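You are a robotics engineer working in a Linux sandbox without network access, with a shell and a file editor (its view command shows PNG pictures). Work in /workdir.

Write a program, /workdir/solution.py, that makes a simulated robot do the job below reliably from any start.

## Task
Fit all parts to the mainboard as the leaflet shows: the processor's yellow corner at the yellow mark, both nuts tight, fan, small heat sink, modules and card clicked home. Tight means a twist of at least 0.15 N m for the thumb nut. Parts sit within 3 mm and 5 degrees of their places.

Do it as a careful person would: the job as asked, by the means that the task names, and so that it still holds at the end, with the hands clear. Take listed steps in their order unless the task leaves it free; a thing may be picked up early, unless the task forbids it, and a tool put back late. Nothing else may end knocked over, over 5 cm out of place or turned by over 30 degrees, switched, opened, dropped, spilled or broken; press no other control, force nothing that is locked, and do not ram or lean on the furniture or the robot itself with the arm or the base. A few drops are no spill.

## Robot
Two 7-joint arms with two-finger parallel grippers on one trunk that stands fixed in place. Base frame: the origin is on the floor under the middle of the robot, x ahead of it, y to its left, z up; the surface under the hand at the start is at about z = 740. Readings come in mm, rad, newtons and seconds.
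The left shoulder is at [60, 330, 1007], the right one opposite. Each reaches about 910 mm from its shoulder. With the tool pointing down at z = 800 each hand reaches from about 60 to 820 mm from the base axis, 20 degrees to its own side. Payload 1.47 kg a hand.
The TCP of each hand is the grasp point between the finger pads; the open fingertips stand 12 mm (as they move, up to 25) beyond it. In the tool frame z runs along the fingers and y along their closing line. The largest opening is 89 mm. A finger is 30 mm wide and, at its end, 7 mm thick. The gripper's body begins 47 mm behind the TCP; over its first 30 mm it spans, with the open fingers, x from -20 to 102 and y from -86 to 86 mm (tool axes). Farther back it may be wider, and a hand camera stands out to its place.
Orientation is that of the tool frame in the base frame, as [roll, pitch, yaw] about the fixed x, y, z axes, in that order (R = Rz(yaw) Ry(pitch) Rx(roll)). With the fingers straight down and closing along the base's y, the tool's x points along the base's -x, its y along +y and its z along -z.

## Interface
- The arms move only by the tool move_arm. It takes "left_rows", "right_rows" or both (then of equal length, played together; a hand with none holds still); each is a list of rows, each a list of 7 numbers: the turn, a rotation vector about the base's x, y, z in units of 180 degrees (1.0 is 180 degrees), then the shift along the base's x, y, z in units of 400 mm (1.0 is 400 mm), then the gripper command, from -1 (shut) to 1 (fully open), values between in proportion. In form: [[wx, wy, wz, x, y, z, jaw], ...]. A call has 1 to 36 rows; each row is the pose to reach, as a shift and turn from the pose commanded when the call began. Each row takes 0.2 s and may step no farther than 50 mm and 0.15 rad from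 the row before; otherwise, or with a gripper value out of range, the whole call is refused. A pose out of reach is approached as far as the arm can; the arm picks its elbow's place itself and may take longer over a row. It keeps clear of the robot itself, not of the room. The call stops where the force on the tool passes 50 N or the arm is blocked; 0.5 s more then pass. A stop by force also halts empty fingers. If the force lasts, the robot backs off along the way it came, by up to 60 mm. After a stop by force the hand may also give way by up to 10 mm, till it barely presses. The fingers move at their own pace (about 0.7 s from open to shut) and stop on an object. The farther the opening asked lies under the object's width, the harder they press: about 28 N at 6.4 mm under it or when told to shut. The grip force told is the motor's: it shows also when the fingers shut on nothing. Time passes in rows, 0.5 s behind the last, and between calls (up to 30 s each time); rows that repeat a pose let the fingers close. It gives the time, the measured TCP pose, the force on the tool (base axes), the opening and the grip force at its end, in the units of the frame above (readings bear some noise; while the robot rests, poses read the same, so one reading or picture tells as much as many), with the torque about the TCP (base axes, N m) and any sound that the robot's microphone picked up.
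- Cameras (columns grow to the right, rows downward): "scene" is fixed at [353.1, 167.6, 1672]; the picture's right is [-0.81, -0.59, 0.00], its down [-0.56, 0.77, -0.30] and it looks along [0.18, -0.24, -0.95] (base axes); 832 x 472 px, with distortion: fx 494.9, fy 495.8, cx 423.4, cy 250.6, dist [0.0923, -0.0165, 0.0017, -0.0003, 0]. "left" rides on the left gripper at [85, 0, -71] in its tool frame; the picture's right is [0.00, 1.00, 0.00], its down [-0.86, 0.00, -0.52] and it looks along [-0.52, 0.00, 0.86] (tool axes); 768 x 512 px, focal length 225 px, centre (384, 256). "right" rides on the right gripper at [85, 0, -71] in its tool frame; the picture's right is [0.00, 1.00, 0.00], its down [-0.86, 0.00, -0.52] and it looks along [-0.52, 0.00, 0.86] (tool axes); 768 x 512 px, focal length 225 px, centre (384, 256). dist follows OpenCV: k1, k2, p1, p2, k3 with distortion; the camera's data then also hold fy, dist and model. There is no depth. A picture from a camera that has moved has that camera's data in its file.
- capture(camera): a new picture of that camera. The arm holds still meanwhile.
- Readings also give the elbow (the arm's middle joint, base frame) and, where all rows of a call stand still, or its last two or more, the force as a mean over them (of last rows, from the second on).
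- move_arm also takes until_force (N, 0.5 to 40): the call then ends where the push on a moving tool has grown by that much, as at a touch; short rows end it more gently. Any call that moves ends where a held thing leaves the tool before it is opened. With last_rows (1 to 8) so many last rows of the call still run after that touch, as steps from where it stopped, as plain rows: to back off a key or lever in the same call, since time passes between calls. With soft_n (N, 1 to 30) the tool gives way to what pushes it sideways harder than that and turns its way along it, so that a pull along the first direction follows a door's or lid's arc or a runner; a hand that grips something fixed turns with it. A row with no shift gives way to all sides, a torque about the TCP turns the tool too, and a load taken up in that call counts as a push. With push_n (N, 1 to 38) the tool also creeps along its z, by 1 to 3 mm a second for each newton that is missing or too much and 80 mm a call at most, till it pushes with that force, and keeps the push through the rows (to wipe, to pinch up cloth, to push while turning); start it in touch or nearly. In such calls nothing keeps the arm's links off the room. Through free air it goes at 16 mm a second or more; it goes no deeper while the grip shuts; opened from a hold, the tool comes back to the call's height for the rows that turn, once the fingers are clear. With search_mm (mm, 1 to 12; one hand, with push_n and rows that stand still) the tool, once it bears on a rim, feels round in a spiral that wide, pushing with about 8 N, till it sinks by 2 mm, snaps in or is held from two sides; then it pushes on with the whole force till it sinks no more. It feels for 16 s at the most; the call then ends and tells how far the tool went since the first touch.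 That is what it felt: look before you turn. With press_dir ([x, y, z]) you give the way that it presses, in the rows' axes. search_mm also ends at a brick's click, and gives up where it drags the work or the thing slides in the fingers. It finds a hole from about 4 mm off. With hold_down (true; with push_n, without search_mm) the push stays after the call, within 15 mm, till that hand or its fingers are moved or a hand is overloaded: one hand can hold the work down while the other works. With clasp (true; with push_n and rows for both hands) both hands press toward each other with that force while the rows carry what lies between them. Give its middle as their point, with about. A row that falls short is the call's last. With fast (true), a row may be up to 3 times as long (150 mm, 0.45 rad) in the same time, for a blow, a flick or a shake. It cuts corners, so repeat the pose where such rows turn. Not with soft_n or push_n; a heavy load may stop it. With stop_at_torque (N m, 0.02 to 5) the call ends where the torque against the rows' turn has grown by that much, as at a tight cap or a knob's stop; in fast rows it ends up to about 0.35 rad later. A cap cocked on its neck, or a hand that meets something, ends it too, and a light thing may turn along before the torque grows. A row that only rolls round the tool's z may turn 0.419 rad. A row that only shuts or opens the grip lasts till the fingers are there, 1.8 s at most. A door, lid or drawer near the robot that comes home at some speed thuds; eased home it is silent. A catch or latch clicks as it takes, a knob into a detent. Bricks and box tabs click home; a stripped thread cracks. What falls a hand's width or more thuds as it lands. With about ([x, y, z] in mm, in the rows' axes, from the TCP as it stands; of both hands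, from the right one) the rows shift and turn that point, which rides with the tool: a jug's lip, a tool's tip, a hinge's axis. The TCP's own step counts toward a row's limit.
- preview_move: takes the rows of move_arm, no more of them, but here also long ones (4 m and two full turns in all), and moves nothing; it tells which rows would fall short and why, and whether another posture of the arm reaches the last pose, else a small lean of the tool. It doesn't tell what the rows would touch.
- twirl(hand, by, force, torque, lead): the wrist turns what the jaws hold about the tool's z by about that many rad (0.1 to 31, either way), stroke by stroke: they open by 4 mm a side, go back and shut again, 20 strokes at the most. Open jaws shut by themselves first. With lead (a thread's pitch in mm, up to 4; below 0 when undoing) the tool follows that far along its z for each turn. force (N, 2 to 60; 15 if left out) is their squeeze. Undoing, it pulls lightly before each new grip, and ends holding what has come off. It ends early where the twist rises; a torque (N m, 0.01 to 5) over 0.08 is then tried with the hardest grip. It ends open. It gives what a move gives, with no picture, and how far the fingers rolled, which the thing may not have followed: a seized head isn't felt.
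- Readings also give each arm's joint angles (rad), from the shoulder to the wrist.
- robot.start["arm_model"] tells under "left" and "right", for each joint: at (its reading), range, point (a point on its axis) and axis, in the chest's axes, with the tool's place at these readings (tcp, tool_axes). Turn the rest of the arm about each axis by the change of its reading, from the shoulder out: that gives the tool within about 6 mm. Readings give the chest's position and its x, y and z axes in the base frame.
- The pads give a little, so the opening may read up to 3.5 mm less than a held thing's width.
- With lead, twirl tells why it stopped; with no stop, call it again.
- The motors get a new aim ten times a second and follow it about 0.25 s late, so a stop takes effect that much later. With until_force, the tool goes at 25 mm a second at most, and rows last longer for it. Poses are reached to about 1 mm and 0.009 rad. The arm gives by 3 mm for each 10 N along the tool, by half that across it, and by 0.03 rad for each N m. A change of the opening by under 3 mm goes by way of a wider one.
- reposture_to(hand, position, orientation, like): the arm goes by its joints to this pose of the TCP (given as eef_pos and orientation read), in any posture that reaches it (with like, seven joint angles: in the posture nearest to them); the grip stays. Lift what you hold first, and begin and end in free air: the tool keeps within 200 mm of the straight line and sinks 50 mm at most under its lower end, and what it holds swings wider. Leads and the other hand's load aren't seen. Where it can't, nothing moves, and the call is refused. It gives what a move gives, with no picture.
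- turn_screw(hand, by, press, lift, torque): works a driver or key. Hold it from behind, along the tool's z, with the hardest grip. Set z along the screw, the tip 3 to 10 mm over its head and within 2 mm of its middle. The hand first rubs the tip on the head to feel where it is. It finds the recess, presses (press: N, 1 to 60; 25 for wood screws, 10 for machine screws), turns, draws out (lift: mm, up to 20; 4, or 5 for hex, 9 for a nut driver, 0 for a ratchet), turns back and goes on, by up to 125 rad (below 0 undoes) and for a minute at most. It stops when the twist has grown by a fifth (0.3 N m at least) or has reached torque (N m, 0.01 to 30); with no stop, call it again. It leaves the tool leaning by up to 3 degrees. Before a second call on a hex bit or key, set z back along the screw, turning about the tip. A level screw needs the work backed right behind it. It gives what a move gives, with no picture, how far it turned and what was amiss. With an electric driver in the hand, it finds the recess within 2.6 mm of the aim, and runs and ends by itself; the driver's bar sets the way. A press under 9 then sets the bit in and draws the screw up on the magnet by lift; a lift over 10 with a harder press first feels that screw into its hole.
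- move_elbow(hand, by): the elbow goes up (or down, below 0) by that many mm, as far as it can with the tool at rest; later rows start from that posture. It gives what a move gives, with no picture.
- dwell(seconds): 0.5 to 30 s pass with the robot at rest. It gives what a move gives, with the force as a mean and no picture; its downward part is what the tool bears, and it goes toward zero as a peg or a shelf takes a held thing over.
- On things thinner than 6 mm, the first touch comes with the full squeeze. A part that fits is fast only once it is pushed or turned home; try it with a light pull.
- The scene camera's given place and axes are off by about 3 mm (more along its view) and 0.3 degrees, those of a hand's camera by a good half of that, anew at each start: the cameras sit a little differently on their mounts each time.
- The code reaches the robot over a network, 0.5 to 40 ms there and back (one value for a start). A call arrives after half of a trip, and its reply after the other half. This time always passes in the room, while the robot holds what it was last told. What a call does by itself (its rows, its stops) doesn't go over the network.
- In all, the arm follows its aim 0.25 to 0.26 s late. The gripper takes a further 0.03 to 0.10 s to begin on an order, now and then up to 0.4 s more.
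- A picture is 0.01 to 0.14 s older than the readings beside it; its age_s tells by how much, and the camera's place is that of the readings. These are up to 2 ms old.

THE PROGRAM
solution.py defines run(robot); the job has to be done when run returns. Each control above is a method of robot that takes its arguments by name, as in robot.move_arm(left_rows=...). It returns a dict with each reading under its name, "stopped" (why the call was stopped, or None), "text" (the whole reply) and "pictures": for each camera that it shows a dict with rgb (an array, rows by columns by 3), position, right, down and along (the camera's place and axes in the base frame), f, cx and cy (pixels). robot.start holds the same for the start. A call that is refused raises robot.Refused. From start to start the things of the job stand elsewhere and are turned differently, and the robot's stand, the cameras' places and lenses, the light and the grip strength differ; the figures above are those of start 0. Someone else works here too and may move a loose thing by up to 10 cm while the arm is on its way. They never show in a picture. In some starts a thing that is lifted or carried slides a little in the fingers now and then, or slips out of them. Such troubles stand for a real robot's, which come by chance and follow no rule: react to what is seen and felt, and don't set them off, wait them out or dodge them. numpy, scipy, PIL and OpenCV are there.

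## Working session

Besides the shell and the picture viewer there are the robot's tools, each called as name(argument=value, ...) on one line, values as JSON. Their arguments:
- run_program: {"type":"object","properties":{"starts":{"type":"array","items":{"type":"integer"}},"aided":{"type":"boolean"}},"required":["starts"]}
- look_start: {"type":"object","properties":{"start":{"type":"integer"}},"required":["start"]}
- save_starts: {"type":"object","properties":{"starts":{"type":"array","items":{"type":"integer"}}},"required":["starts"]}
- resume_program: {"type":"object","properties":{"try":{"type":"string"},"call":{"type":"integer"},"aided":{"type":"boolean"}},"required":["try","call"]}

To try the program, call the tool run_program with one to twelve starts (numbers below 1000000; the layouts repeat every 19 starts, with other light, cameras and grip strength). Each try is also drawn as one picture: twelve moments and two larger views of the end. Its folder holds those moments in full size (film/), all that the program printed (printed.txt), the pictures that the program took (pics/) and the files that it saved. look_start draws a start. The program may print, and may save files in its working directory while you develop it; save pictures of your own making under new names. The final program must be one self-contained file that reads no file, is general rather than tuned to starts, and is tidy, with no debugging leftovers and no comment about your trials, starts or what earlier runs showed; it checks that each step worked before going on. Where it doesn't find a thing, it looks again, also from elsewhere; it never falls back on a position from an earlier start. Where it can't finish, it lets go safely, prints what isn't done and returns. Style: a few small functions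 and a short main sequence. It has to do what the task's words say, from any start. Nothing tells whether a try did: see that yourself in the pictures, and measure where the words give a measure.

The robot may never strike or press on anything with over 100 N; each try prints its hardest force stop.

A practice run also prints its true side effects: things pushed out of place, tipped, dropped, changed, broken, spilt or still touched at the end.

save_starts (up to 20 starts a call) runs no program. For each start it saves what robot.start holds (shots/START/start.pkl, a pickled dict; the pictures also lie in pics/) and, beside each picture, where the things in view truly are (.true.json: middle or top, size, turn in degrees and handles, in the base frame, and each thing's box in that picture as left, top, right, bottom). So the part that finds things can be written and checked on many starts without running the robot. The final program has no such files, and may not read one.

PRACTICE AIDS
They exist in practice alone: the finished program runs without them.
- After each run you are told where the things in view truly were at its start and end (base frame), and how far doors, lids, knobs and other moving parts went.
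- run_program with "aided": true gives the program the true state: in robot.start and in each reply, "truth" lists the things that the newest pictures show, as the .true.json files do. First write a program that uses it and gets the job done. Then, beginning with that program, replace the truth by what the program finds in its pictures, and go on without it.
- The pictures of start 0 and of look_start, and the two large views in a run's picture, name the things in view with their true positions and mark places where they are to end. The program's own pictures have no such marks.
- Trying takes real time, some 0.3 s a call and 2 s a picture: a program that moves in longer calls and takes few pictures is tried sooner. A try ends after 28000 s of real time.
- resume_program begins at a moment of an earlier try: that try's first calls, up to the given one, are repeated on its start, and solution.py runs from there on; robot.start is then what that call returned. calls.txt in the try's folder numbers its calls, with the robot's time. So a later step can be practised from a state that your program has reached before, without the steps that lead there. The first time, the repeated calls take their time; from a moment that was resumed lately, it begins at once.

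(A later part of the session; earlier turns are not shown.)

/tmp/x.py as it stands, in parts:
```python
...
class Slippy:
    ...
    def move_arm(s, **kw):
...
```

```bash
cd /workdir; sed -n 639,710p runs/029_start221/log.txt | cut -c1-210; sed -n 1011,1062p runs/029_start221/log.txt | cut -c1-210
```

```text
  ===== fan
  plan fan 8.9 [l 4.0 w50 tip [0. 0. 2.] tilt 0 st 565 tw -6] [l 4.9 w50 tip [0. 0. 2.] tilt 0 st 554 tw -56]
  #421 803s l cross n20  at [673.8 146.2 809.7] e [-0.3 -0.1 -0.2] [ 0.   0.1 -0. ] f [-0.2  0.9 -0.1] w 60.5 q7 -0.05 tw -5 st 566  
  #423 look v063
  judge fan [673.2 146.5 740. ] yaw 157.7 tilt [-0.   0.7] moved [ 0.9  0.2 -0.2 -0.   0.7 -0.1] edges 0.98 like 0.70
      truth-est [ 0.8 -0.5 -0.6] yaw 158.0 tilt 0
  #424 805s l take n2  at [672.9 146.9 790.1] e [0.2 0.2 0.4] [-0.3 -0.1 -0.3] f [0.3 0.7 0.6] w 60.5 q7 -0.05 tw -6 st 562  
  #425 807s l take n8 {'until_force': 5} at [673.4 146.  764.1] e [ 0.4 -0.6 -0.6] [ 0.2 -0.2  0.2] f [0.1 0.2 0.1] w 60.5 q7 -0.05 tw -6 st 562  
  #426 809s l take n1  at [673.6 146.2 764.8] e [ 0.5 -0.2  0.4] [ 0.1 -0.1  0.1] f [-0.2  0.1  0.2] w 50.1 q7 -0.05 tw -6 st 562  
  #427 810s l pick n5  at [673.1 146.3 785.2] e [-0.2  0.   0.6] [ 0.1 -0.1  0.1] f [-0.4 -0.7 -0.7] w 50.1 q7 -0.05 tw -6 st 562  
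  #428 814s l cross n14  at [583.5 -14.7 890. ] e [ 0.4  0.8 -1. ] [-0.2  0.3 -0.2] f [-0.1  0.2 -0.4] w 50.1 q7 -0.84 tw -56 st 566  
  #430 look v064
  judge fan [583.5 -13.2 864.4] yaw 90.7 tilt [ 0.1 -0.5] moved [ 0.9 -0.1 -1.7 -0.1 -0.8 -0.2] edges 0.94 like 0.68
  judge fan [583.5 -13.1 864.3] yaw 90.8 tilt [ 0.1 -0.6] moved [ 1.  -0.1  2.2 -0.1 -0.9 -0.1] edges 0.93 like 0.68
     held truth-est [ 0.5 -1.8  1.1] yaw 91.0 tilt 0
  judge mainboard [565.1 -14.7 740. ] yaw -89.2 tilt [-0. -0.] moved [-0.4  0.  -0.   0.   0.   0.1] edges 0.84 like 0.65
      truth-est [-0.1 -0.3 -0.5] yaw -89.0 tilt 0
  #431 816s l line_up n3  at [581.8 -15.7 834.4] e [-1.3 -0.  -1.3] [ 0.1 -0.1  0.1] f [ 0.3 -0.5  0.3] w 50.1 q7 -0.82 tw -56 st 554  
  #433 look v065
  judge fan [581.8 -14.5 808.9] yaw 90.6 tilt [ 0.6 -1. ] moved [ 0.2  0.2 -0.1  0.7 -0.9 -0.1] edges 0.89 like 0.65
  judge fan [581.9 -14.4 808.8] yaw 90.6 tilt [ 0.3 -0.8] moved [ 0.2  0.1  3.8  0.3 -0.8 -0.2] edges 0.90 like 0.65
     held truth-est [ 0.1 -1.4  0.6] yaw 91.0 tilt 0
  judge mainboard [565.1 -14.7 740. ] yaw -89.1 tilt [-0. -0.] moved [ 0.  -0.   0.   0.  -0.   0.1] edges 0.78 like 0.66
      truth-est [-0.1 -0.3 -0.5] yaw -89.0 tilt 0
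  #434 819s l insert n3 {'until_force': 4} at [583.  -15.3 828.3] e [0.1 0.1 0.5] [-0.1  0.2 -0.3] f [ 0.5 -0.3  0.3] w 50.1 q7 -0.82 tw -56 st 549  
  #435 822s l insert n9 {'until_force': 3} at [582.6 -16.  820. ] e [-0.3 -0.6  3.2] [ 0.1 -0.2  0.3] f [-0.3  0.   0.6] w 50.1 q7 -0.82 tw -56 st 548  stopped in row 9 (left hand): the force on the tool change
        rel [-0.3 -0.5  2.2]
  #436 822s l press n1  at [582.9 -16.1 820. ] e [ 0.2 -0.3  1.2] [ 0.1  0.1 -0. ] f [0.  0.6 0.6] w 50.1 q7 -0.82 tw -56 st 548  
        rel [ 0.1 -0.6  2.2]
  #437 824s l press n1  at [583.5 -16.1 819. ] e [ 0.8 -0.6  0.9] [ 0.2  0.1 -0. ] f [ 0.4 -0.5  0.9] w 50.1 q7 -0.82 tw -56 st 548  
        rel [ 0.7 -0.6  1.2]
  #438 824s l press n1  at [583.4 -15.8 817.7] e [ 0.7 -0.3  0.5] [ 0.1  0.1 -0. ] f [-4.6  2.8 14.9] w 50.1 q7 -0.82 tw -56 st 547  
        rel [ 0.6 -0.3 -0.1]
  RESULT insert fan [ 0.6 -0.3 -0.1] False
  #439 826s l unload n1  at [582.5 -15.  821.1] e [-0.1  0.4  0.7] [-0.  0. -0.] f [-0.5  0.7 -0.2] w 50.1 q7 -0.82 tw -56 st 547  
  #440 844s l coax n2 {'push_n': 10, 'search_mm': 4, 'press_dir': [0, 0, -1]} at [578.4 -22.1 814.2] e [-4.2 -6.9 -6.5] [ 0.7 -0.3 -3.4] f [-0.4  1.   7.7] w 50.1 q7 -0.74 tw -51 st 545  
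        rel [-4.2 -6.5 -3.6]
  RESULT insert fan [-4.2 -6.5 -3.6] False
  #441 845s l unload n1  at [578.3 -22.4 814.2] e [-0.1 -0.4 -2.3] [-0.   0.1 -0. ] f [1.2 1.1 5.1] w 50.1 q7 -0.74 tw -51 st 545  
  #442 846s l unload n1  at [578.3 -22.5 814.2] e [-0.1 -0.4 -2.9] [-0.1 -0.   0. ] f [0.8 0.  5.6] w 50.1 q7 -0.74 tw -51 st 545  
  #443 846s l unload n1  at [578.2 -22.  814.3] e [-0.2  0.2 -3.3] [-0.1 -0.1  0. ] f [ 3.  -0.7  1.9] w 50.1 q7 -0.74 tw -52 st 545  
  #444 847s l unload n1  at [577.8 -21.5 814.2] e [-0.6  0.6 -0.7] [-0.1 -0.   0. ] f [ 2.1 -0.4  1.1] w 50.1 q7 -0.74 tw -52 st 545  
  #445 849s l place n6  at [576.6 -22.8 839. ] e [-1.6 -1.  -0.6] [-0.5  0.5  0.2] f [ 0.9  0.6 -0.5] w 50.1 q7 -0.76 tw -52 st 548  
  #446 850s l line_up n2  at [582.3 -16.  836. ] e [-0.6 -0.6  0.2] [-0.   0.3  0.2] f [-0.1  0.2 -0.1] w 50.1 q7 -0.83 tw -56 st 549  
  #448 look v066
  judge fan [582.1 -15.2 808.9] yaw 91.2 tilt [-0.3 -0. ] moved [ 0.   0.1 -1.3 -0.3 -0.3  0.5] edges 0.18 like 0.47
  judge fan [582.3 -15.  808.5] yaw 90.9 tilt [-0.5 -0.1] moved [ 0.2 -0.   2.4 -0.6 -0.4  0.2] edges 0.18 like 0.46
     held truth-est [-0.3 -1.8  9.3] yaw 91.0 tilt 1
  judge mainboard [563.  -14.9 740. ] yaw -89.5 tilt [-0. -0.] moved [ 0.2 -2.1  0.  -0.  -0.  -0.3] edges 0.82 like 0.66
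      truth-est [ 0.  -0.1 -0.5] yaw -90.0 tilt 0
  #449 853s l insert n3 {'until_force': 4} at [580.  -15.8 827.8] e [-0.8 -0.1 -0. ] [-0.   0.3 -0.1] f [-0.5 -0.5  0. ] w 50.1 q7 -0.82 tw -56 st 546  
  #450 855s l insert n9 {'until_force': 3} at [580.1 -16.1 816.6] e [-0.7 -0.4 -0.2] [-0.3 -0.1  0.2] f [-0.4  0.3  0.1] w 50.1 q7 -0.83 tw -56 st 547  
        rel [-0.8 -0.3 -1.2]
  #451 856s l press n1  at [580.8 -15.6 815.3] e [-0.1  0.1 -0.2] [-0.2  0.   0.1] f [-0.1 -0.4  0. ] w 50.1 q7 -0.83 tw -56 st 547  
        rel [-0.1  0.1 -2.5]
  #452 856s l press n1  at [580.8 -15.6 815.4] e [-0.1  0.1  1.2] [-0.1  0.   0.2] f [-0.1  0.9 -0.9] w 50.1 q7 -0.83 tw -57 st 547  
        rel [-0.1  0.1 -2.4]
  #453 858s l press n1  at [580.5 -16.2 814.4] e [-0.4 -0.5  0.9] [ 0.2 -0.1 -0.1] f [-0.2 -0.5  0.8] w 50.1 q7 -0.82 tw -56 st 546  
        rel [-0.3 -0.4 -3.4]
  #454 859s l press n1  at [580.  -16.  814.3] e [-0.9 -0.3  1.6] [ 0.2 -0.1 -0. ] f [-2.  -1.4  1.8] w 50.1 q7 -0.82 tw -56 st 545  
        rel [-0.7 -0.2 -3.5]
  #455 859s l press n1  at [580.6 -16.  814.2] e [-0.2 -0.2  2.1] [ 0.1 -0.2 -0.1] f [-6.3  0.5 11.8] w 50.1 q7 -0.82 tw -56 st 546  
        rel [-0.1 -0.1 -3.6]
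  RESULT insert fan [-0.1 -0.1 -3.6] False
  #456 860s l unload n1  at [580.4 -16.  814.3] e [ 0.2 -0.2 -0.7] [-0.  -0.   0.1] f [-5.3 -0.3 10.1] w 50.1 q7 -0.82 tw -56 st 546  
  #457 861s l unload n1  at [579.1 -15.7 814.6] e [-0.8  0.2 -1.6] [-0.  -0.   0.1] f [-4.9 -1.2 10.5] w 50.1 q7 -0.82 tw -56 st 545  
  #459 863s l unload n1  at [578.9 -15.5 814.9] e [-0.3  0.4 -2.3] [-0.4  0.1  0.1] f [0.7 0.4 2.2] w 49.8 q7 -0.82 tw -56 st 546  
  #460 876s l coax n2 {'push_n': 10, 'search_mm': 4, 'press_dir': [0, 0, -1]} at [569.8 -14.8 814.1] e [-9.3  1.  -2.2] [ 0.3 -0.2 -4.1] f [-2.4  0.8  7.8] w 49.8 q7 -0.74 tw -52 st 536  
        rel [-11.    1.1  -3.7]
  RESULT insert fan [-11.    1.1  -3.7] False
  #461 876s l unload n1  at [570.4 -15.  814.8] e [ 0.8 -0.3 -1.7] [-0.2  0.1  0.1] f [-7.5  3.4 16.6] w 49.8 q7 -0.75 tw -52 st 538  
  #462 878s l unload n1  at [569.  -14.2 819.3] e [-0.3  0.4 -1.5] [-0.2  0.2  0.1] f [0.6 1.  0.2] w 49.8 q7 -0.75 tw -52 st 536  
  ===== fan
  plan fan 9.5 [l 4.7 w50 tip [0. 0. 2.] tilt 0 st 608 tw -90] [l 4.9 w50 tip [0. 0. 2.] tilt 0 st 550 tw -56]
  #641 1243s l cross n32  at [728.8 193.9 808.8] e [-0.8  1.8 -1.2] [ 0.1  0.3 -0.1] f [-0.3  0.  -0.1] w 60.8 q7 -1.46 tw -90 st 608  
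  #643 look v087
  judge fan [729.8 192.6 740.1] yaw 78.2 tilt [0.2 0.1] moved [ 0.5 -0.1 -0.2  0.2  0.1 -0. ] edges 0.96 like 0.80
      truth-est [ 0.1 -0.6 -0.7] yaw -102.0 tilt 0
  #644 1245s l take n2  at [729.9 193.4 788.3] e [-0.1  0.8 -1.5] [-0.1  0.2 -0.1] f [ 0.3 -1.  -0.5] w 60.8 q7 -1.46 tw -90 st 610  
  #645 1247s l take n8 {'until_force': 5} at [730.  192.3 766.3] e [ 0.1 -0.3  1.5] [-0.1  0.2 -0.1] f [-0.3  0.3  0.2] w 60.8 q7 -1.45 tw -90 st 610  
  #646 1248s l take n1  at [729.8 192.4 765.2] e [-0.1 -0.4  1.4] [-0.1  0.1 -0.1] f [-0.1 -0.3  0.1] w 60.8 q7 -1.45 tw -90 st 609  
  #647 1249s l take n1  at [729.8 192.3 765.2] e [-0.  -0.3  0.8] [-0.   0.1 -0. ] f [0.  0.1 0.1] w 49.8 q7 -1.45 tw -90 st 609  
  #648 1251s l pick n5  at [729.4 192.  785.1] e [-0.4 -0.5  0.4] [-0.  0. -0.] f [ 0.9  0.7 -0.7] w 49.8 q7 -1.46 tw -90 st 609  
  #650 1254s l cross n11  at [583.5 -13.9 891.6] e [ 3.1 -0.5 -0.5] [ 0.2 -0.1  0.3] f [ 0.   0.1 -0.3] w 49.8 q7 -0.85 tw -56 st 565  
  #652 look v088
  judge fan [583.8 -12.1 865.5] yaw 90.7 tilt [-0.5 -0.5] moved [ 1.5 -0.1 -1.  -0.3 -0.4  0.1] edges 0.94 like 0.66
  judge fan [583.8 -12.1 865.5] yaw 90.7 tilt [-0.4 -0.5] moved [ 1.6 -0.1  2.9 -0.2 -0.5  0.1] edges 0.92 like 0.67
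     held truth-est [ 0.3 -1.8  0.9] yaw -89.0 tilt 0
  judge mainboard [563.2 -13.5 740. ] yaw -89.2 tilt [-0. -0.] moved [ 0.   0.7 -0.  -0.   0.  -0.1] edges 0.84 like 0.66
      truth-est [-0.2 -0.5 -0.5] yaw -89.0 tilt 0
  #653 1257s l line_up n3  at [580.5 -14.2 835.5] e [-0.7  0.6 -0.6] [ 0.1 -0.2 -0. ] f [ 0.2  0.4 -0.6] w 49.8 q7 -0.84 tw -56 st 553  
  #655 look v089
  judge fan [580.2 -12.5 809.4] yaw 90.7 tilt [ 0.2 -0.6] moved [ 0.1  0.1 -0.1  0.3 -0.5 -0.1] edges 0.95 like 0.65
  judge fan [580.3 -12.5 809.4] yaw 90.6 tilt [-0.  -0.5] moved [ 0.1  0.   3.9  0.1 -0.4 -0.2] edges 0.95 like 0.65
     held truth-est [-0.2 -2.4  1. ] yaw -89.0 tilt 0
  judge mainboard [563.  -13.2 740. ] yaw -89.1 tilt [-0. -0.] moved [-0.3 -0.2  0.   0.  -0.   0.1] edges 0.80 like 0.66
      truth-est [ 0.  -0.8 -0.5] yaw -89.0 tilt 0
  #656 1260s l insert n3 {'until_force': 4} at [579.3 -13.5 828. ] e [-1.7  0.8 -0.2] [-0.3 -0.1 -0.3] f [0.  0.  0.6] w 49.8 q7 -0.84 tw -56 st 550  
  #657 1262s l insert n9 {'until_force': 3} at [579.2 -14.2 821.1] e [-1.8  0.1  3.9] [-0.3  0.  -0.2] f [-1.1 -0.3 -0.1] w 49.8 q7 -0.83 tw -56 st 549  stopped in row 8 (left hand): the force on the tool chang
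        rel [-1.9  0.1  2.9]
  #658 1263s l press n1  at [579.7 -14.8 820.7] e [-0.4 -0.6  0.8] [ 0.2 -0.   0.1] f [-0.8 -0.3  0.4] w 49.8 q7 -0.83 tw -56 st 549  
        rel [-1.3 -0.5  2.5]
  #659 1264s l press n1  at [581.  -13.5 819.5] e [0.5 0.7 0.5] [ 0.2 -0.1  0. ] f [ 0.2 -0.4  0.6] w 49.8 q7 -0.83 tw -56 st 549  
        rel [0.  0.8 1.3]
  #660 1265s l press n1  at [581.3 -13.3 818.8] e [0.6 1.  0.8] [ 0.1 -0.   0. ] f [0.  2.2 0.6] w 49.8 q7 -0.83 tw -56 st 549  
        rel [0.3 1.  0.6]
  #661 1265s l press n1  at [580.7 -13.2 816.6] e [-0.1  1.1 -0.5] [-0.2 -0.1 -0. ] f [ 1.4  1.6 -0.4] w 49.8 q7 -0.83 tw -56 st 549  
        rel [-0.4  1.1 -1.6]
  #662 1266s l press n1  at [580.8 -13.5 815.6] e [-0.2  0.8 -0.1] [-0.  -0.2 -0. ] f [-1.4  4.8  0.4] w 49.8 q7 -0.83 tw -56 st 549  
        rel [-0.3  0.9 -2.6]
  #663 1267s l press n1  at [581.1 -13.5 815.4] e [0.1 0.6 0.9] [-0.  -0.1 -0. ] f [0.3 6.1 3.5] w 49.8 q7 -0.83 tw -56 st 550  
        rel [ 0.   0.9 -2.8]
  #664 1268s l press n1  at [581.2 -13.7 814.7] e [0.2 0.2 1.1] [-0.  -0.1 -0. ] f [-4.   4.   7.1] w 49.8 q7 -0.83 tw -56 st 550  
        rel [ 0.1  0.7 -3.5]
  #665 1268s l press n1  at [581.2 -14.  814.6] e [ 0.4 -0.1  1.7] [-0.  -0.2  0.1] f [-2.   5.9  3.6] w 49.8 q7 -0.83 tw -56 st 550  
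        rel [ 0.2  0.4 -3.6]
  #666 1269s l press n1  at [580.7 -14.  814.6] e [-0.1 -0.2  2.2] [ 0.1 -0.   0.1] f [-1.4  3.1  3.1] w 49.8 q7 -0.83 tw -56 st 549  
        rel [-0.3  0.4 -3.6]
  #667 1270s l press n1  at [581.3 -13.9 814.5] e [0.5 0.  2.4] [ 0.1 -0.  -0.1] f [2.1 6.5 2.1] w 49.8 q7 -0.83 tw -56 st 550 snap 
        rel [ 0.3  0.5 -3.7]
  RESULT insert fan [ 0.3  0.5 -3.7] True
  #668 1270s l unload n1  at [581.5 -14.1 814.8] e [ 0.3 -0.7  1.1] [0.  0.2 0.1] f [-1.7  4.6  3.8] w 49.8 q7 -0.83 tw -56 st 550 pop 
  #669 1271s l unload n1  at [581.3 -14.2 814.7] e [ 0.1 -0.9 -0.6] [-0.1  0.   0. ] f [-0.7  4.9  2.7] w 49.8 q7 -0.83 tw -56 st 550  
  #670 1272s l unload n1  at [580.8 -14.1 815.2] e [-0.4 -0.8 -0.6] [0.1 0.1 0. ] f [0.3 2.8 1.6] w 49.8 q7 -0.83 tw -56 st 549  
```

```bash
cd /workdir; sed -n 1062,1072p runs/029_start221/log.txt | cut -c1-210; grep -l ' pop' runs/0[12]*/log.txt | wc -l; grep -n -w 'pop' runs/0[12]*/log.txt | sed -E 's/ at \[.*st [0-9]+//' | cut -c1-150 | head -70; cat dev/trace.py | head -60
```

```text
  #670 1272s l unload n1  at [580.8 -14.1 815.2] e [-0.4 -0.8 -0.6] [0.1 0.1 0. ] f [0.3 2.8 1.6] w 49.8 q7 -0.83 tw -56 st 549  
  #671 1273s l unload n1  at [580.8 -14.2 814.9] e [-0.2 -0.8 -1.2] [-0.1  0.2 -0. ] f [0.6 2.  3.1] w 49.8 q7 -0.83 tw -56 st 549  
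  #673 1274s l unload n1  at [580.4 -14.1 814.6] e [-0.6 -0.6 -1.9] [ 0.1  0.1 -0. ] f [-0.1  0.8  3. ] w 49.8 q7 -0.83 tw -56 st 548  
  #674 1276s l let_go n1  at [580.  -14.  814.1] e [-0.8 -0.2 -1.7] [-0.1  0.1 -0. ] f [0.1 0.2 0.6] w 56.6 q7 -0.83 tw -56 st 548  
  #675 1277s l let_go n4  at [580.7 -12.9 844.1] e [ 0.2  0.4 -1. ] [ 0.1  0.  -0. ] f [-0.4  0.5  0.4] w 56.6 q7 -0.84 tw -56 st 552  
  #676 1278s l let_go n2  at [579.3 -13.  858.9] e [-1.3 -0.1 -0.8] [ 0.  0. -0.] f [-0.2 -0.6  0.2] w 56.6 q7 -0.85 tw -56 st 553  
  ===== small heat sink
  plan small heat sink 11.5 [l 6.2 w26 tip [-0.2  0.  10.1] tilt 10 st 625 tw -21] [l 5.3 w26 tip [-0.2  0.  10.1] tilt 10 st 445 tw 35]
  #677 1284s l cross n12  at [726.3  25.6 818.8] e [-1.1 -0.5 -0.1] [ 0.1 -0.   0.2] f [-0.1  0.8 -0.7] w 36.8 q7 -0.31 tw -21 st 619  
  #679 look v090
  judge small heat sink [736.   17.8 740. ] yaw -45.0 tilt [0. 0.] moved [-0.4 -0.1 -0.  -0.   0.  -1.7] edges 0.84 like 0.70
42
runs/010_start8/log.txt:579:  #404 599s l unload n1  pop 
runs/012_start4/log.txt:502:  #371 606s l unload n1  pop 
runs/013_start104/log.txt:465:  #333 560s l let_go n1  pop 
runs/013_start105/log.txt:470:  #336 564s l let_go n4  pop 
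runs/013_start112/log.txt:459:  #324 561s l let_go n1  pop 
runs/019_start128/log.txt:455:  #337 622s l let_go n1  pop 
runs/019_start129/log.txt:521:  #383 662s l coax n2 {'push_n': 10, 'search_mm': 4, 'press_dir': [0, 0, -1]} pop stopped in row 2 (left hand): it sank 
runs/019_start132/log.txt:560:  #419 718s l let_go n1  pop 
runs/019_start133/log.txt:420:  #315 548s l let_go n1  pop 
runs/021_start134/log.txt:444:  #343 562s l unload n1  pop 
runs/021_start135/log.txt:474:  #339 613s l let_go n1  pop 
runs/021_start135/log.txt:518:  #365 652s l let_go n1  pop 
runs/021_start136/log.txt:453:  #351 564s l let_go n1  pop 
runs/021_start137/log.txt:440:  #328 556s l let_go n1  pop 
runs/021_start138/log.txt:419:  #321 548s l let_go n1  pop 
runs/021_start139/log.txt:463:  #342 615s l unload n1  pop 
runs/021_start140/log.txt:451:  #335 558s l let_go n1  pop 
runs/021_start142/log.txt:429:  #326 584s l let_go n1  pop 
runs/021_start143/log.txt:507:  #373 629s l unload n1  pop 
runs/021_start144/log.txt:462:  #335 546s l unload n1  pop 
runs/023_start159/log.txt:536:  #308 701s l let_go n1  pop 
runs/026_start191/log.txt:222:  #143 241s l let_go n1  pop 
runs/027_start195/log.txt:510:  #385 603s l unload n1  pop 
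runs/027_start196/log.txt:542:  #373 670s l let_go n4  pop 
runs/027_start197/log.txt:424:  #313 502s l let_go n1  pop 
runs/027_start198/log.txt:483:  #383 544s l let_go n1  pop 
runs/027_start199/log.txt:503:  #395 625s l let_go n4  pop 
runs/027_start201/log.txt:421:  #306 486s l let_go n1  pop 
runs/027_start202/log.txt:438:  #326 503s l let_go n4  pop 
runs/027_start203/log.txt:435:  #339 544s l unload n1  pop 
runs/027_start204/log.txt:465:  #362 544s l let_go n1  pop 
runs/027_start205/log.txt:564:  #404 644s l let_go n1  pop 
runs/028_start206/log.txt:484:  #364 606s l let_go n1  pop 
runs/028_start207/log.txt:437:  #333 530s l let_go n4  pop 
runs/028_start209/log.txt:434:  #327 519s l unload n1  pop 
runs/028_start210/log.txt:457:  #339 559s l let_go n4  pop 
runs/028_start212/log.txt:415:  #308 504s l let_go n1  pop 
runs/028_start213/log.txt:514:  #396 636s l let_go n1  pop 
runs/028_start214/log.txt:507:  #385 602s l let_go n1  pop 
runs/028_start215/log.txt:455:  #330 562s l unload n1  pop 
runs/028_start217/log.txt:442:  #335 513s l let_go n4  pop 
runs/029_start219/log.txt:830:  #509 1106s l unload n1  pop 
runs/029_start221/log.txt:1060:  #668 1270s l unload n1  pop 


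import pickle as _pk, re
np.set_printoptions(precision=2, suppress=True, linewidth=200)
_T = {'n': 0, 'calls': 0, 'truth': None, 't': 0}
_LOG = open('log.txt', 'a', buffering=1)
def note(*a): print(' ', *a, file=_LOG)
def trace(a, frames, options):
    import sys
    f = sys._getframe(2)
    while f.f_code.co_name in ('go', 'travel', 'follow', 'jaws', 'shift'): f = f.f_back
    e = a.frame[:3, 3] - frames[-1][:3, 3]
    note(f"#{_T['calls']} {_T['t']:.0f}s {a.name[0]} {f.f_code.co_name} n{len(frames)} {options or ''} at {a.frame[:3,3].round(1)} e {e.round(1)} {gap(frames[-1], a.frame)[3:].round(1)} f {a.force.round(1)} w {a.width} q7 {_T[a.name][6]:.2f} tw {a.twist(a.frame):.0f} st {a.stretch(a.frame):.0f}", _T['heard'] or '', a.stopped[:60])
    if (norm(e) > 4 or norm(gap(frames[-1], a.frame)[3:]) > 3) and not options and len(frames) <= 36 or _T.get('verbose'):
        note('      joints', np.array(a.joints), 'text', ' | '.join(l for l in _T['text'].split('\n') if not re.match(r'(left|right|chest)[_ ]|time', l))[:500])
def desc(T): return f"{T[:3,3].round(1)} yaw {yaw_of(T):.1f} tilt {gap(pose(*T[:3,3],yaw_of(T)),T)[3:5].round(1)}"
_read0 = Arm.read
def _read(s, rep):
    _T['t'] = rep['time']; _T['text'] = rep.get('text', ''); _T[s.name] = rep[s.name + '_joint angles']; _T['heard'] = rep.get('heard'); _T['calls'] += rep is not s.robot.start
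    _read0(s, rep)
Arm.read = _read
def _look(s):
    s.read(s.robot.dwell(seconds=0.5)); s.check_hold()
    cap = s.robot.capture(camera=s.name); p = cap['pictures'][s.name]; _T['calls'] += 1; _T['n'] += 1
    v = View(p, s); v.id = _T['n']; v.truth = cap.get('truth')
    _T['truth'] = cap.get('truth')
    _pk.dump(dict(jpg=cv2.imencode('.png', p['rgb'])[1], f=p['f'], cx=p['cx'], cy=p['cy'], frame=s.frame, mount=s.mount, gain=s.gain, width=s.width, name=s.name, truth=cap.get('truth'), call=_T['calls'], things=[(t.name, t.frame if t.known else None, getattr(t.base, 'name', None)) for t in _T['bench'].things] if 'bench' in _T else None), open(f"v{_T['n']:03d}.pkl", 'wb'))
    note(f"#{_T['calls']} look v{_T['n']:03d}")
    return v
Arm.look = _look

def truth_of(thing):
    th = _T['truth']
    if not th: return ''
    th = th['things'] if isinstance(th, dict) else th
    key = thing.name.replace('first ', '').replace('second ', '')
    c = [t for t in th if t['name'] == key or t['name'] == 'processor ' + key]
    if not c: return 'unseen'
    mid = moved(thing.frame, (thing.shape.low + thing.shape.high) / 2)
    t = min(c, key=lambda t: norm(mid - t['centre']))
    return f"truth-est {(np.array(t['centre']) - mid).round(1)} yaw {t.get('yaw')} tilt {t.get('tilt')}"

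def told(h):
    hand = h.frame @ h.grip.hand; tip = (h.grip.hand @ pose(z=fingertip(h.grip.width)))[:3, 3]
    return f"[{h.arm.name[0]} {h.cost:.1f} w{h.grip.width:.0f} tip {tip.round(1)} tilt {tilt_of(hand):.0f} st {h.arm.stretch(hand):.0f} tw {h.arm.twist(hand):.0f}]"
```

```bash
cd /workdir; cat src/h_plan.py
```

```text
# ---------------------------------------------------------------- choosing grips

PLAY = 11            # how much wider than a part the fingers open
HANDOVER_COST, LIMIT = 14, 80
ACROSS = {"x": pose(yaw=90), "y": pose(), "z": pose(roll=90)}

Grip = collections.namedtuple("Grip", "cost hand width")      # the hand's pose in the part's frame
Hold = collections.namedtuple("Hold", "cost arm grip frame")  # an arm with a grip on the part at a pose


def cheapest(*choices):
    return min(choices, key=lambda choice: choice[0])


def pinch_grips(block, half_x, width, half_z):
    """Grips that close along the y axis of a block: from all round, at several places and depths."""
    face = np.insert(grid_over(np.array([[-1, -1], [1.01, 1.01]]), 0.05).reshape(-1, 2) * (half_x, half_z), 1, 0, 1)
    full = min(1, 15 / max(half_x, half_z)) * min(1, 9 / min(half_x, half_z))
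    for angle in range(0, 360, 10):
        x, _, z = (face @ pose(pitch=angle)[:3, :3]).T
        for aside in np.linspace(-1, 1, 9) * (x.max() + 11):
            under = z[abs(x - aside) < 15]
            for depth in (1.5, 2.5, 5, 7.5, 10, 13, 18):
                share = min(1, (under < under.min() + depth).sum() / len(face) / full)
                hand = block @ pose(pitch=angle) @ pose(aside, 0, under.min() + depth - fingertip(width))
                yield Grip(1.5 * (1 - share) + 12 / depth + abs(aside) / 8, hand, width)


@functools.cache
def grips(shape, pinches):
    """All grips in which the fingers touch the part only where they should, also on their way in."""
    def free(hand, width):
        claw = hand_shape(round(width + 2))
        trail = claw.dots[claw.dots[:, 2] > 0] - np.linspace(0, 6, 5)[:, None, None] * (0, 0, 1)
        return shape.distance(moved(hand, np.vstack(trail)), 1) > 0 and clearance(claw, hand, [(shape, np.eye(4))]) > 0

    found = []
    for rank, (axes, middle, halves) in enumerate(pinches):
        for axis in axes:
            half_x, half_y, half_z = abs(np.array(halves) @ ACROSS[axis][:3, :3])
            found += [Grip(cost + 2.5 * rank, hand @ pose(yaw=flip), width)
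                      for cost, hand, width in pinch_grips(pose(*middle) @ ACROSS[axis], half_x, 2 * half_y, half_z)
                      if free(hand, width) for flip in (0, 180)]
    return found


def crowding(bench, hand, width, play, *without):
    """How little room the hand has at a pose, open and shut; infinite if none."""
    wide, shut = hand_shape(round(width + play)), hand_shape(round(width))
    room = moved(hand, shut.corners)[:, 2].min() + 0.5 - TABLE_Z
    for shape in (wide, shut):
        room = min(room, clearance(shape, hand, bench.scene(*without))) if room >= 0 else room
    x, y, height = moved(raised(hand, -TABLE_Z), wide.corners).T
    (_, right), (far, left) = bench.area
    beyond = max(0, *(x - far - 10 - height / 2), *(np.maximum(right - y, y - left)[height < 100] - 25))
    missed = sum(norm(gap(hand, miss)) < 25 for miss in bench.misses)
    return max(0, 2 - room) + beyond / 4 + 10 * missed if room >= 0 else math.inf


def buried(scene, hands, widths):
    """A quick test of many poses of the hand: whether a corner of it is under the table or in something on it."""
    depth, (widths, kinds) = depth_gauge(scene), np.unique(widths, return_inverse=True)
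    corners = np.array([hand_shape(round(width)).corners for width in widths]).swapaxes(0, 1)
    placed = ((hands[:, :3, :3] @ corner[kinds, :, None])[..., 0] + hands[:, :3, 3] for corner in corners)
    return np.any([depth(points) > 0.5 for points in placed], 0)


def holds(bench, part, frame, play):
    """For each arm and grip on the part at a pose: the least it may cost, and a function for the Hold itself."""
    frames, choices = part.alike(frame), grips(part.shape, part.pinches)
    hands = np.array(frames)[:, None] @ np.array([grip.hand for grip in choices])
    tilts = tilt_of(hands)
    usable = tilts < 66
    widths = np.broadcast_to([grip.width + play for grip in choices], usable.shape)
    usable[usable.copy()] = ~buried(bench.scene(part), hands[usable], widths[usable])
    costs = np.where(usable, tilts / 10 + np.maximum(tilts - 55, 0), np.inf) + [grip.cost for grip in choices]
    costs = np.hstack([costs + arm.strain(hands) for arm in bench.arms])

    @functools.cache
    def hold(number):
        arm, grip = bench.arms[number // len(choices)], choices[number % len(choices)]
        best = Hold(math.inf, arm, grip, frame)
        for turn in np.argsort(costs[:, number]):
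            if costs[turn, number] < best.cost:
                cost = costs[turn, number] + crowding(bench, frames[turn] @ grip.hand, grip.width, play, part)
                best = cheapest(best, Hold(cost, arm, grip, frames[turn]))
        return best
    return costs.min(0), hold


def affordable(costs, hold):
    """A spread of the possible Holds, with more of the cheap ones."""
    numbers = np.argsort(costs)[:(costs < LIMIT).sum()]
    ranks = np.unique((np.linspace(0, 1, 1500, endpoint=False) ** 2 * len(numbers)).astype(int))
    numbers = numbers[ranks[:len(numbers)]]
    return sorted((hold(number) for number in numbers if hold(number).cost < LIMIT), key=lambda found: found.cost)


def handover(part, givers, takers, limit):
    """A cheap pair of Holds, one for each arm, that can be on the part together."""
    def best_of(pairs, best):
        for giver, taker in sorted(pairs, key=lambda pair: pair[0].cost + pair[1].cost):
            cost = giver.cost + taker.cost + HANDOVER_COST
            if cost < best[0] and giver.arm is not taker.arm and giver.grip.hand[:3, 2] @ taker.grip.hand[:3, 2] < 0.4:
                scene = [(hand_shape(round(giver.grip.width + 4)), giver.grip.hand)]
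                room = clearance(hand_shape(round(taker.grip.width + PLAY - 2)), taker.grip.hand, scene)
                best = cheapest(best, (cost + max(0, 3 - room) if room > 0.5 else math.inf, giver, taker))
        return best

    takers = [Hold(cost, arm, grip._replace(hand=turn @ grip.hand), frame @ inv(turn))
              for cost, arm, grip, frame in takers for turn in part.alike(np.eye(4))]
    shares = np.random.default_rng(0).random((100000 if givers and takers else 0, 2)) ** 2
    ranks = np.unique((shares * (len(givers), len(takers))).astype(int), axis=0)
    best = best_of([(givers[i], takers[j]) for i, j in ranks], (limit, None, None))
    if best[1] is not None:
        best = best_of([(best[1], taker) for taker in takers], best)
        best = best_of([(giver, best[2]) for giver in givers], best)
    return best


def fitting_holds(bench, part):
    return holds(bench, part, raised(bench.board.frame @ part.seat, part.release + 0.5), PLAY - 4)


def plan(bench, part):
    """The Holds for picking the part up and for fitting it, or None; their arms differ if it has to change hands."""
    (picks, pick_hold), (fits, fit_hold) = holds(bench, part, part.frame, PLAY), fitting_holds(bench, part)
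    best = LIMIT, None, None
    for number in np.argsort(picks + fits):
        if picks[number] + fits[number] < best[0] and pick_hold(number).cost + fits[number] < best[0]:
            best = cheapest(best, (pick_hold(number).cost + fit_hold(number).cost, pick_hold(number), fit_hold(number)))
    if best[0] > picks.min() + fits.min() + HANDOVER_COST:
        best = cheapest(best, handover(part, affordable(picks, pick_hold), affordable(fits, fit_hold), best[0]))
    if best[1] is None:
        best = LIMIT, next(iter(affordable(picks, pick_hold)), None), None
    note('plan', part.name, f'{best[0]:.1f}', *(told(h) for h in best[1:] if h))
    return best[1:]


def plan_taking(bench, giver):
    """The Hold with which the other arm can take over what an arm holds and fit it, or None."""
    part = giver.held
    giving = Hold(0, giver, Grip(0, inv(part.place), giver.span), part.frame)
    return handover(part, [giving], affordable(*fitting_holds(bench, part)), LIMIT)[2]
```

```bash
cd /workdir; ls runs/027_start197 | grep -v pkl; for s in 027_start197 027_start199 027_start200 028_start208; do echo == $s; awk '/===== fan/,/===== small/' runs/$s/log.txt | grep -E 'insert|press|unload|let_go|held|rel' | cut -c1-190; done; grep -n -i -E 'pop' runs/027_start197/calls.txt runs/027_start197/printed.txt | head
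```

```text
calls.txt
film
film.png
log.txt
pics
printed.txt
solution.py
== 027_start197
     held 
     held 
  #305 495s l insert n3 {'until_force': 4} at [605.6 -37.  826.4] e [-0.1  0.  -0.1] [-0.  -0.2 -0.2] f [0.1 0.1 0.5] w 49.9 q7 0.66 tw 33 st 586  
  #306 496s l insert n9 {'until_force': 3} at [605.6 -37.  820.5] e [-0.1  0.   5. ] [-0.  -0.2 -0.2] f [ 0.9 -0.2 -0.4] w 49.9 q7 0.66 tw 33 st 585  stopped in row 6 (left hand): the force 
        rel [-0.1 -0.   4. ]
  #307 497s l press n1  at [605.8 -37.1 819.6] e [ 0.1 -0.1  0.3] [ 0. -0. -0.] f [-0.5 -0.3  0. ] w 49.9 q7 0.66 tw 33 st 585  
        rel [ 0.1 -0.1  3.1]
  #308 498s l press n1  at [605.5 -36.8 818.1] e [-0.2  0.2 -0.1] [ 0. -0. -0.] f [-1.2 -0.2  0. ] w 49.9 q7 0.66 tw 33 st 584  
        rel [-0.2  0.2  1.6]
  #309 498s l press n1  at [605.6 -36.9 817.4] e [-0.1  0.1  0.4] [-0.1  0.1  0. ] f [-0.1  1.   0.8] w 49.9 q7 0.66 tw 33 st 584  
        rel [-0.1  0.1  0.9]
  #310 499s l press n1  at [605.7 -37.1 817.2] e [ 0.  -0.1  1.3] [ 0. -0. -0.] f [-1.3  0.7  1. ] w 49.9 q7 0.67 tw 33 st 585  
        rel [-0.  -0.1  0.7]
  #311 500s l press n1  at [605.4 -36.6 816.6] e [-0.2  0.3  1.4] [-0.3  0.1  0. ] f [-5.6  3.9  6.2] w 49.9 q7 0.66 tw 33 st 583 snap 
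        rel [-0.3  0.3  0.1]
  RESULT insert fan [-0.3  0.3  0.1] True
  #312 501s l unload n1  at [605.2 -36.4 816.4] e [ 0.1  0.1 -1.2] [-0.2  0.1  0. ] f [-1.3  0.6 -1.7] w 49.9 q7 0.66 tw 33 st 583  
  #313 502s l let_go n1  at [605.1 -36.6 815.4] e [-0.  -0.2 -1.7] [-0.2  0.   0. ] f [ 0.4 -0.6 -1.2] w 56.3 q7 0.66 tw 33 st 582 pop 
  #314 503s l let_go n4  at [605.2 -37.3 846.8] e [ 0.1 -0.9  0.4] [0.3 0.3 0.5] f [ 0.6 -0.8  0.5] w 56.8 q7 0.65 tw 33 st 587  
  #315 504s l let_go n2  at [605.4 -36.9 861.9] e [ 0.3 -0.2  0.3] [0.2 0.2 0.3] f [ 0.9 -0.3 -0.4] w 56.8 q7 0.65 tw 33 st 589  
== 027_start199
     held 
     held 
  #389 618s l insert n3 {'until_force': 4} at [640.9  23.3 826.6] e [-0.6 -0.1 -0.1] [ 0.   0.1 -0.1] f [ 0.  -0.8  0.1] w 49.9 q7 0.54 tw 26 st 585  
  #391 621s l insert n9 {'until_force': 3} at [640.6  23.  817.8] e [-0.9 -0.4  2.1] [-0.1  0.1 -0.1] f [ 0.3 -0.5  2.7] w 49.9 q7 0.54 tw 26 st 583  
        rel [-0.9 -0.5  1.1]
  #392 622s l press n1  at [641.3  23.1 817. ] e [-0.3 -0.3  1.7] [-0.3 -0.  -0.1] f [-3.8  2.1  5.7] w 49.9 q7 0.54 tw 26 st 584 snap 
        rel [-0.2 -0.5  0.3]
  RESULT insert fan [-0.2 -0.5  0.3] True
  #393 622s l unload n1  at [641.3  23.2 817. ] e [ 0.1 -0.3 -0.7] [-0.2 -0.  -0. ] f [-0.7  0.   0.6] w 49.9 q7 0.54 tw 26 st 584  
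  #394 623s l let_go n1  at [641.1  24.6 815.9] e [-0.1  1.2 -1.5] [-0.3 -0.1 -0. ] f [-1.7  0.2 -0.1] w 56.1 q7 0.53 tw 26 st 583  
  #395 625s l let_go n4  at [639.7  24.1 846.9] e [-1.5  0.1  0.1] [ 0.3  0.  -0. ] f [-1.2 -0.5 -1.3] w 57.0 q7 0.54 tw 26 st 586 pop 
  #396 626s l let_go n2  at [641.5  24.8 862. ] e [0.9 0.7 0.2] [ 0.2  0.  -0. ] f [-0.5  0.3 -0.5] w 57.0 q7 0.53 tw 26 st 590  
== 027_start200
     held 
     held 
  #330 540s l insert n3 {'until_force': 4} at [610.8  58.8 829.6] e [ 0.4 -0.1  0.3] [ 0.2 -0.1  0.1] f [0.9 0.4 0. ] w 49.9 q7 0.77 tw 34 st 505  
  #331 542s l insert n9 {'until_force': 3} at [610.   59.5 824.2] e [-0.4  0.6  5.9] [ 0.2 -0.2  0.1] f [-1.   0.9 -0.1] w 49.9 q7 0.77 tw 34 st 504  stopped in row 6 (left hand): the force 
        rel [-0.5  0.7  4.9]
  #332 542s l press n1  at [610.   59.2 824.1] e [-0.2 -0.   1.1] [-0.1  0.1 -0. ] f [-0.5  0.7  0.7] w 49.9 q7 0.77 tw 34 st 504  
        rel [-0.4  0.3  4.8]
  #333 543s l press n1  at [610.   59.  823.7] e [-0.3 -0.1  1.5] [-0.1 -0.   0.1] f [-3.8  1.3  2.6] w 49.9 q7 0.77 tw 34 st 504  
        rel [-0.5  0.1  4.4]
  #334 544s l press n1  at [609.9  58.9 823.6] e [-0.3 -0.2  2. ] [-0.   0.1 -0. ] f [-4.4  2.8  5.7] w 49.9 q7 0.77 tw 34 st 504  
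        rel [-0.5  0.   4.3]
  #335 545s l press n1  at [608.7  59.9 818.9] e [-1.3  0.8 -2.3] [-0.6  0.2 -0.3] f [-5.3  2.4  2. ] w 49.9 q7 0.77 tw 34 st 500 snap 
        rel [-1.6  0.8 -0.4]
  RESULT insert fan [-1.6  0.8 -0.4] True
  #336 545s l unload n1  at [608.7  59.9 818.9] e [-0.4  0.3 -2. ] [-0.3 -0.  -0.2] f [-6.9  2.4  2.5] w 49.9 q7 0.77 tw 34 st 501  
  #337 546s l unload n1  at [608.7  59.9 818.9] e [ 0.3 -0.  -1.9] [-0.2  0.1 -0.1] f [-1.1 -0.3 -3.7] w 49.9 q7 0.77 tw 34 st 500  
  #339 548s l let_go n1  at [609.9  59.5 820.9] e [ 1.4 -0.4  0.8] [0.4 0.  0.1] f [-0.2  0.2 -0.3] w 57.1 q7 0.78 tw 34 st 503  
  #340 550s l let_go n5  at [604.4  59.2 850.4] e [ 0.6 -0.3  0.5] [0.2 0.1 0.1] f [-0.8 -0.4  0.2] w 57.1 q7 0.76 tw 34 st 501  
  #341 550s l let_go n2  at [601.5  58.7 864.9] e [ 0.1 -0.5  0. ] [ 0.1 -0.  -0. ] f [-0.1  0.6  0.3] w 57.1 q7 0.75 tw 34 st 502  
== 028_start208
     held 
     held 
  #329 517s l insert n3 {'until_force': 4} at [578.7 -37.7 825.2] e [ 0.6  1.  -0.7] [ 0.1 -0.1 -0. ] f [-0.9 -0.4 -1. ] w 50.1 q7 -0.68 tw -56 st 563  
  #330 520s l insert n9 {'until_force': 3} at [578.9 -38.2 816.7] e [0.8 0.5 1.8] [-0.1  0.1 -0.1] f [ 1.4 -0.2 -3. ] w 50.1 q7 -0.68 tw -56 st 563 snap stopped in row 9 (left hand): the for
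        rel [0.8 0.5 0.8]
  RESULT insert fan [0.8 0.5 0.8] True
  #331 520s l let_go n1  at [578.7 -39.3 818. ] e [-0.2 -1.1  1.3] [-0.  0.  0.] f [-0.   0.3 -0.4] w 57.0 q7 -0.68 tw -56 st 563  
  #332 522s l let_go n5  at [579.2 -38.9 848. ] e [ 0.3 -0.4  0.8] [ 0.  0. -0.] f [-0.5  0.6 -0.4] w 57.0 q7 -0.70 tw -56 st 568  
  #334 524s l let_go n2  at [578.9 -40.4 863.1] e [-0.1 -1.8  0.6] [ 0.  0. -0.] f [ 0.1 -0.2 -0.3] w 57.0 q7 -0.70 tw -56 st 571  
```

```bash
cd /workdir; cat runs/0[012]*/log.txt | grep -oE ' st [0-9]+ [a-z, ]+' | sed -E 's/ st [0-9]+ //; s/stopped.*//' | sort | uniq -c | sort -rn | head; for d in runs/02[78]*; do awk -v d=$d '/=====/{p=$0} / (snap|pop) /{match($0,/(snap|pop)[a-z, ]*/); printf "%s:%s; ", substr(p,9,9), substr($0,RSTART,RLENGTH>10?10:RLENGTH)} END{print d}' $d/log.txt; done
```

```text
  43506  
   2585 tw 
    469 snap 
    271  the held thing left the tool
     43 pop 
      8 thud 
fan:snap stopp; small hea:snap stopp; flash mod:snap ; video car:snap ; first mem:snap ; second me:snap ; runs/027_start194
fan:snap ; fan:pop ; small hea:snap ; flash mod:snap ; video car:snap ; first mem:snap ; second me:snap ; runs/027_start195
fan:snap ; fan:pop ; small hea:snap stopp; flash mod:snap ; video car:snap ; first mem:snap ; second me:snap ; runs/027_start196
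fan:snap ; fan:pop ; small hea:snap ; flash mod:snap ; video car:snap ; first mem:snap ; second me:snap ; runs/027_start197
fan:snap ; fan:pop ; small hea:snap stopp; flash mod:snap ; video car:snap ; first mem:snap ; second me:snap ; runs/027_start198
fan:snap ; fan:pop ; small hea:snap stopp; flash mod:snap ; video car:snap ; first mem:snap ; second me:snap ; runs/027_start199
fan:snap ; small hea:snap ; flash mod:snap ; video car:snap ; first mem:snap ; second me:snap ; runs/027_start200
fan:snap ; fan:pop ; small hea:snap stopp; flash mod:snap ; video car:snap ; first mem:snap ; second me:snap ; runs/027_start201
fan:snap ; fan:pop ; small hea:snap ; flash mod:snap ; video car:snap ; first mem:snap ; second me:snap ; runs/027_start202
fan:snap stopp; fan:pop ; small hea:snap ; flash mod:snap ; video car:snap ; first mem:snap ; second me:snap ; runs/027_start203
fan:snap stopp; fan:pop ; small hea:snap ; flash mod:snap ; video car:snap ; first mem:snap ; second me:snap ; runs/027_start204
fan:snap stopp; fan:pop ; small hea:snap stopp; flash mod:snap ; video car:snap ; first mem:snap ; second me:snap ; runs/027_start205
fan:snap ; fan:pop ; small hea:snap ; flash mod:snap ; video car:snap ; first mem:snap ; second me:snap ; runs/028_start206
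fan:snap ; fan:pop ; small hea:snap ; flash mod:snap ; video car:snap ; first mem:snap ; second me:snap ; runs/028_start207
fan:snap stopp; small hea:snap stopp; flash mod:snap ; video car:snap ; first mem:snap ; second me:snap ; runs/028_start208
fan:snap stopp; fan:pop ; small hea:snap stopp; flash mod:snap ; video car:snap ; first mem:snap ; second me:snap ; runs/028_start209
fan:snap ; fan:pop ; small hea:snap stopp; flash mod:snap ; video car:snap ; first mem:snap ; second me:snap ; runs/028_start210
fan:snap ; small hea:snap ; flash mod:snap ; video car:snap ; first mem:snap ; second me:snap ; runs/028_start211
fan:snap stopp; fan:pop ; small hea:snap ; flash mod:snap ; video car:snap ; first mem:snap ; second me:snap ; runs/028_start212
fan:snap stopp; fan:pop ; small hea:snap stopp; flash mod:snap ; video car:snap ; first mem:snap ; second me:snap ; runs/028_start213
fan:snap ; fan:pop ; small hea:snap ; flash mod:snap ; video car:snap ; first mem:snap ; second me:snap ; runs/028_start214
fan:snap ; fan:pop ; small hea:snap ; flash mod:snap ; video car:snap ; first mem:snap ; second me:snap ; runs/028_start215
fan:snap stopp; small hea:snap stopp; flash mod:snap ; video car:snap ; first mem:snap ; second me:snap ; runs/028_start216
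fan:snap ; fan:pop ; small hea:snap ; flash mod:snap ; video car:snap ; first mem:snap ; second me:snap ; runs/028_start217
```

```bash
cd /workdir; grep -rn -i -E '\bpop' runs/*/printed.txt runs/*/calls.txt | head -5 | cut -c1-300; sed -n 305,318p runs/027_start197/calls.txt | cut -c1-200; grep -rhi -oE '.{0,120}\b(heard|snap)\b.{0,160}' runs/00[0-9]*/printed.txt | head -8; ls runs | head -30
```

```text
runs/006_start2/printed.txt:185:388.6 l open at [584.  -27.3 814.3]  f [-0.3  0.3  0.5] tq [0.02, -0.04, -0.04] w 57.9 g 0.0 q7 -1.419 ['heard: pop']
runs/006_start2/printed.txt:217:423.5 l open at [557.2  42.  786.9]  f [ 0.3 -0.4  0.2] tq [0.0, -0.02, 0.0] w 33.8 g 0.0 q7 -0.093 ['heard: pop']
305 494.7 s move_arm
306 496.3 s move_arm
307 497.0 s move_arm
308 497.7 s move_arm
309 498.4 s move_arm
310 499.2 s move_arm
311 500.0 s move_arm
312 500.7 s move_arm
313 502.0 s move_arm
314 503.3 s move_arm
315 504.2 s move_arm
316 508.4 s move_arm
317 509.4 s dwell
318 509.4 s capture
381.8 l push10 at [583.5 -27.2 817.4]  f [-2.3 -0.9  9.1] tq [0.06, 0.28, 0.02] w 49.9 g 28.0 q7 -1.422 ['heard: snap']
     keys {'stopped': None, 'heard': 'snap'} rel [ 0.48 -0.75 -0.01 -0.21  0.11  0.09]
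388.6 l open at [584.  -27.3 814.3]  f [-0.3  0.3  0.5] tq [0.02, -0.04, -0.04] w 57.9 g 0.0 q7 -1.419 ['heard: pop']
415.4 l touch at [556.5  41.8 787.6]  f [ 3.7 -1.7 -1.7] tq [-0.05, 0.21, 0.05] w 26.1 g 27.7 q7 -0.096 ['heard: snap', "stopped in row 10 (left hand): the force on the tool changed by as much as was asked; the commanded pose now lies on the row's line, as far along as the too
 787.6] err [ 0.46 -0.31 -0.72] [-0.09 -0.29 -0.33] f [ 3.7 -1.7 -1.7] tq [-0.05, 0.21, 0.05] w 26.1 g 27.7 q7 -0.096 ['heard: snap', "stopped in row 10 (left hand): the force on the tool changed by as much as was asked; the commanded pose now lies on the row's line, as far along as t
423.5 l open at [557.2  42.  786.9]  f [ 0.3 -0.4  0.2] tq [0.0, -0.02, 0.0] w 33.8 g 0.0 q7 -0.093 ['heard: pop']
455.6 r push20 at [617.  -97.9 804.8]  f [-10.1  -3.5  20.5] tq [-0.17, 0.44, -0.02] w 7.3 g 28.1 q7 -1.237 ['heard: snap']
     keys {'stopped': None, 'heard': 'snap'} rel [ 0.23  0.65 -1.62  0.32 -0.   -0.11]
002_start2
003_start2
004_start2
005_start2
006_start2
007_start2
007_start21
007_start40
007_start59
008_start2
009_start0
009_start1
009_start10
009_start11
009_start13
009_start15
009_start17
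009_start3
009_start4
009_start6
009_start8
009_start9
010_start0
010_start1
010_start10
010_start13
010_start16
010_start17
010_start2
010_start3
```

```bash
cd /workdir; for d in runs/02[78]*; do echo -n "${d##*start} "; awk '/===== fan/,/===== small/' $d/log.txt | grep -E 'plan fan' | tail -1 | sed -E 's/.*\] \[/[/' | tr '\n' ' '; awk '/===== fan/,/===== small/' $d/log.txt | grep -c ' pop'; done; ls shots | head -3; ls start0/pics
```

```text
194 [l 4.3 w50 tip [0. 0. 2.] tilt 0 st 516 tw -48] 0
195 [l 4.6 w50 tip [0. 0. 2.] tilt 0 st 560 tw 27] 1
196 [l 4.9 w50 tip [0. 0. 2.] tilt 0 st 589 tw 37] 1
197 [l 4.7 w50 tip [0. 0. 2.] tilt 0 st 584 tw 33] 1
198 [l 5.5 w50 tip [0.5 0.  4.7] tilt 10 st 552 tw 23] 1
199 [l 4.7 w50 tip [0. 0. 2.] tilt 0 st 585 tw 26] 1
200 [l 5.5 w50 tip [-0.5  0.   4.7] tilt 10 st 504 tw 34] 0
201 [l 4.9 w50 tip [0. 0. 2.] tilt 0 st 620 tw 29] 1
202 [l 4.6 w50 tip [0. 0. 2.] tilt 0 st 555 tw 34] 1
203 [l 4.5 w50 tip [0. 0. 2.] tilt 0 st 554 tw 32] 1
204 [l 4.6 w50 tip [0. 0. 2.] tilt 0 st 556 tw 32] 1
205 [l 4.6 w50 tip [0. 0. 2.] tilt 0 st 555 tw 39] 1
206 [l 4.8 w50 tip [0. 0. 2.] tilt 0 st 556 tw 26] 1
207 [l 6.0 w50 tip [0.5 0.  4.7] tilt 10 st 628 tw 32] 1
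208 [l 4.6 w50 tip [0. 0. 2.] tilt 0 st 563 tw -56] 0
209 [l 4.2 w50 tip [0. 0. 2.] tilt 0 st 476 tw 48] 1
210 [l 4.5 w50 tip [0. 0. 2.] tilt 0 st 538 tw 39] 1
211 [l 4.6 w50 tip [0. 0. 5.] tilt 0 st 560 tw 29] 0
212 [l 6.6 w50 tip [0. 0. 2.] tilt 0 st 635 tw 29] 1
213 [l 4.7 w50 tip [0. 0. 2.] tilt 0 st 515 tw 42] 1
214 [l 4.6 w50 tip [0. 0. 2.] tilt 0 st 560 tw 27] 1
215 [l 4.7 w50 tip [0. 0. 5.] tilt 0 st 589 tw 37] 1
216 [l 4.7 w50 tip [0. 0. 2.] tilt 0 st 583 tw -57] 0
217 [l 5.4 w50 tip [-0.5  0.   4.7] tilt 10 st 551 tw 23] 1
0
1
10
000_left.json
000_left.png
000_right.json
000_right.png
000_scene.json
000_scene.png
```

```bash
cd /workdir; cat > solution.py <<'E'
import numpy as np
def run(robot):
    jaw=[57/44.5-1]
    def mv(tag,dz,n=1,w=None):
        if w is not None: jaw[0]=w/44.5-1
        rows=[[0,0,0,0,0,dz*(i+1)/n/400,jaw[0]] for i in range(n)]
        r=robot.move_arm(left_rows=rows+[rows[-1]]*2)
        print(tag,np.round(r['left_eef_pos'],1),np.round(r.get('left_mean force',r['left_ft_force']),1),r['left_gripper_width'],r.get('heard') or '',(r['stopped'] or '')[:30])
        return r
    mv('down',-38,8); mv('shut',0,1,0)
    for i in range(5): mv('pull',1.0)
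    for i in range(16):
        if mv('push',-1.0).get('heard'): break
    for i in range(16):
        if mv('pull',1.0).get('heard'): break
    for i in range(20):
        if mv('push',-1.0).get('heard'): break
    mv('open',0,1,57); mv('up',40,4)
E
```

```text
(no output)
```

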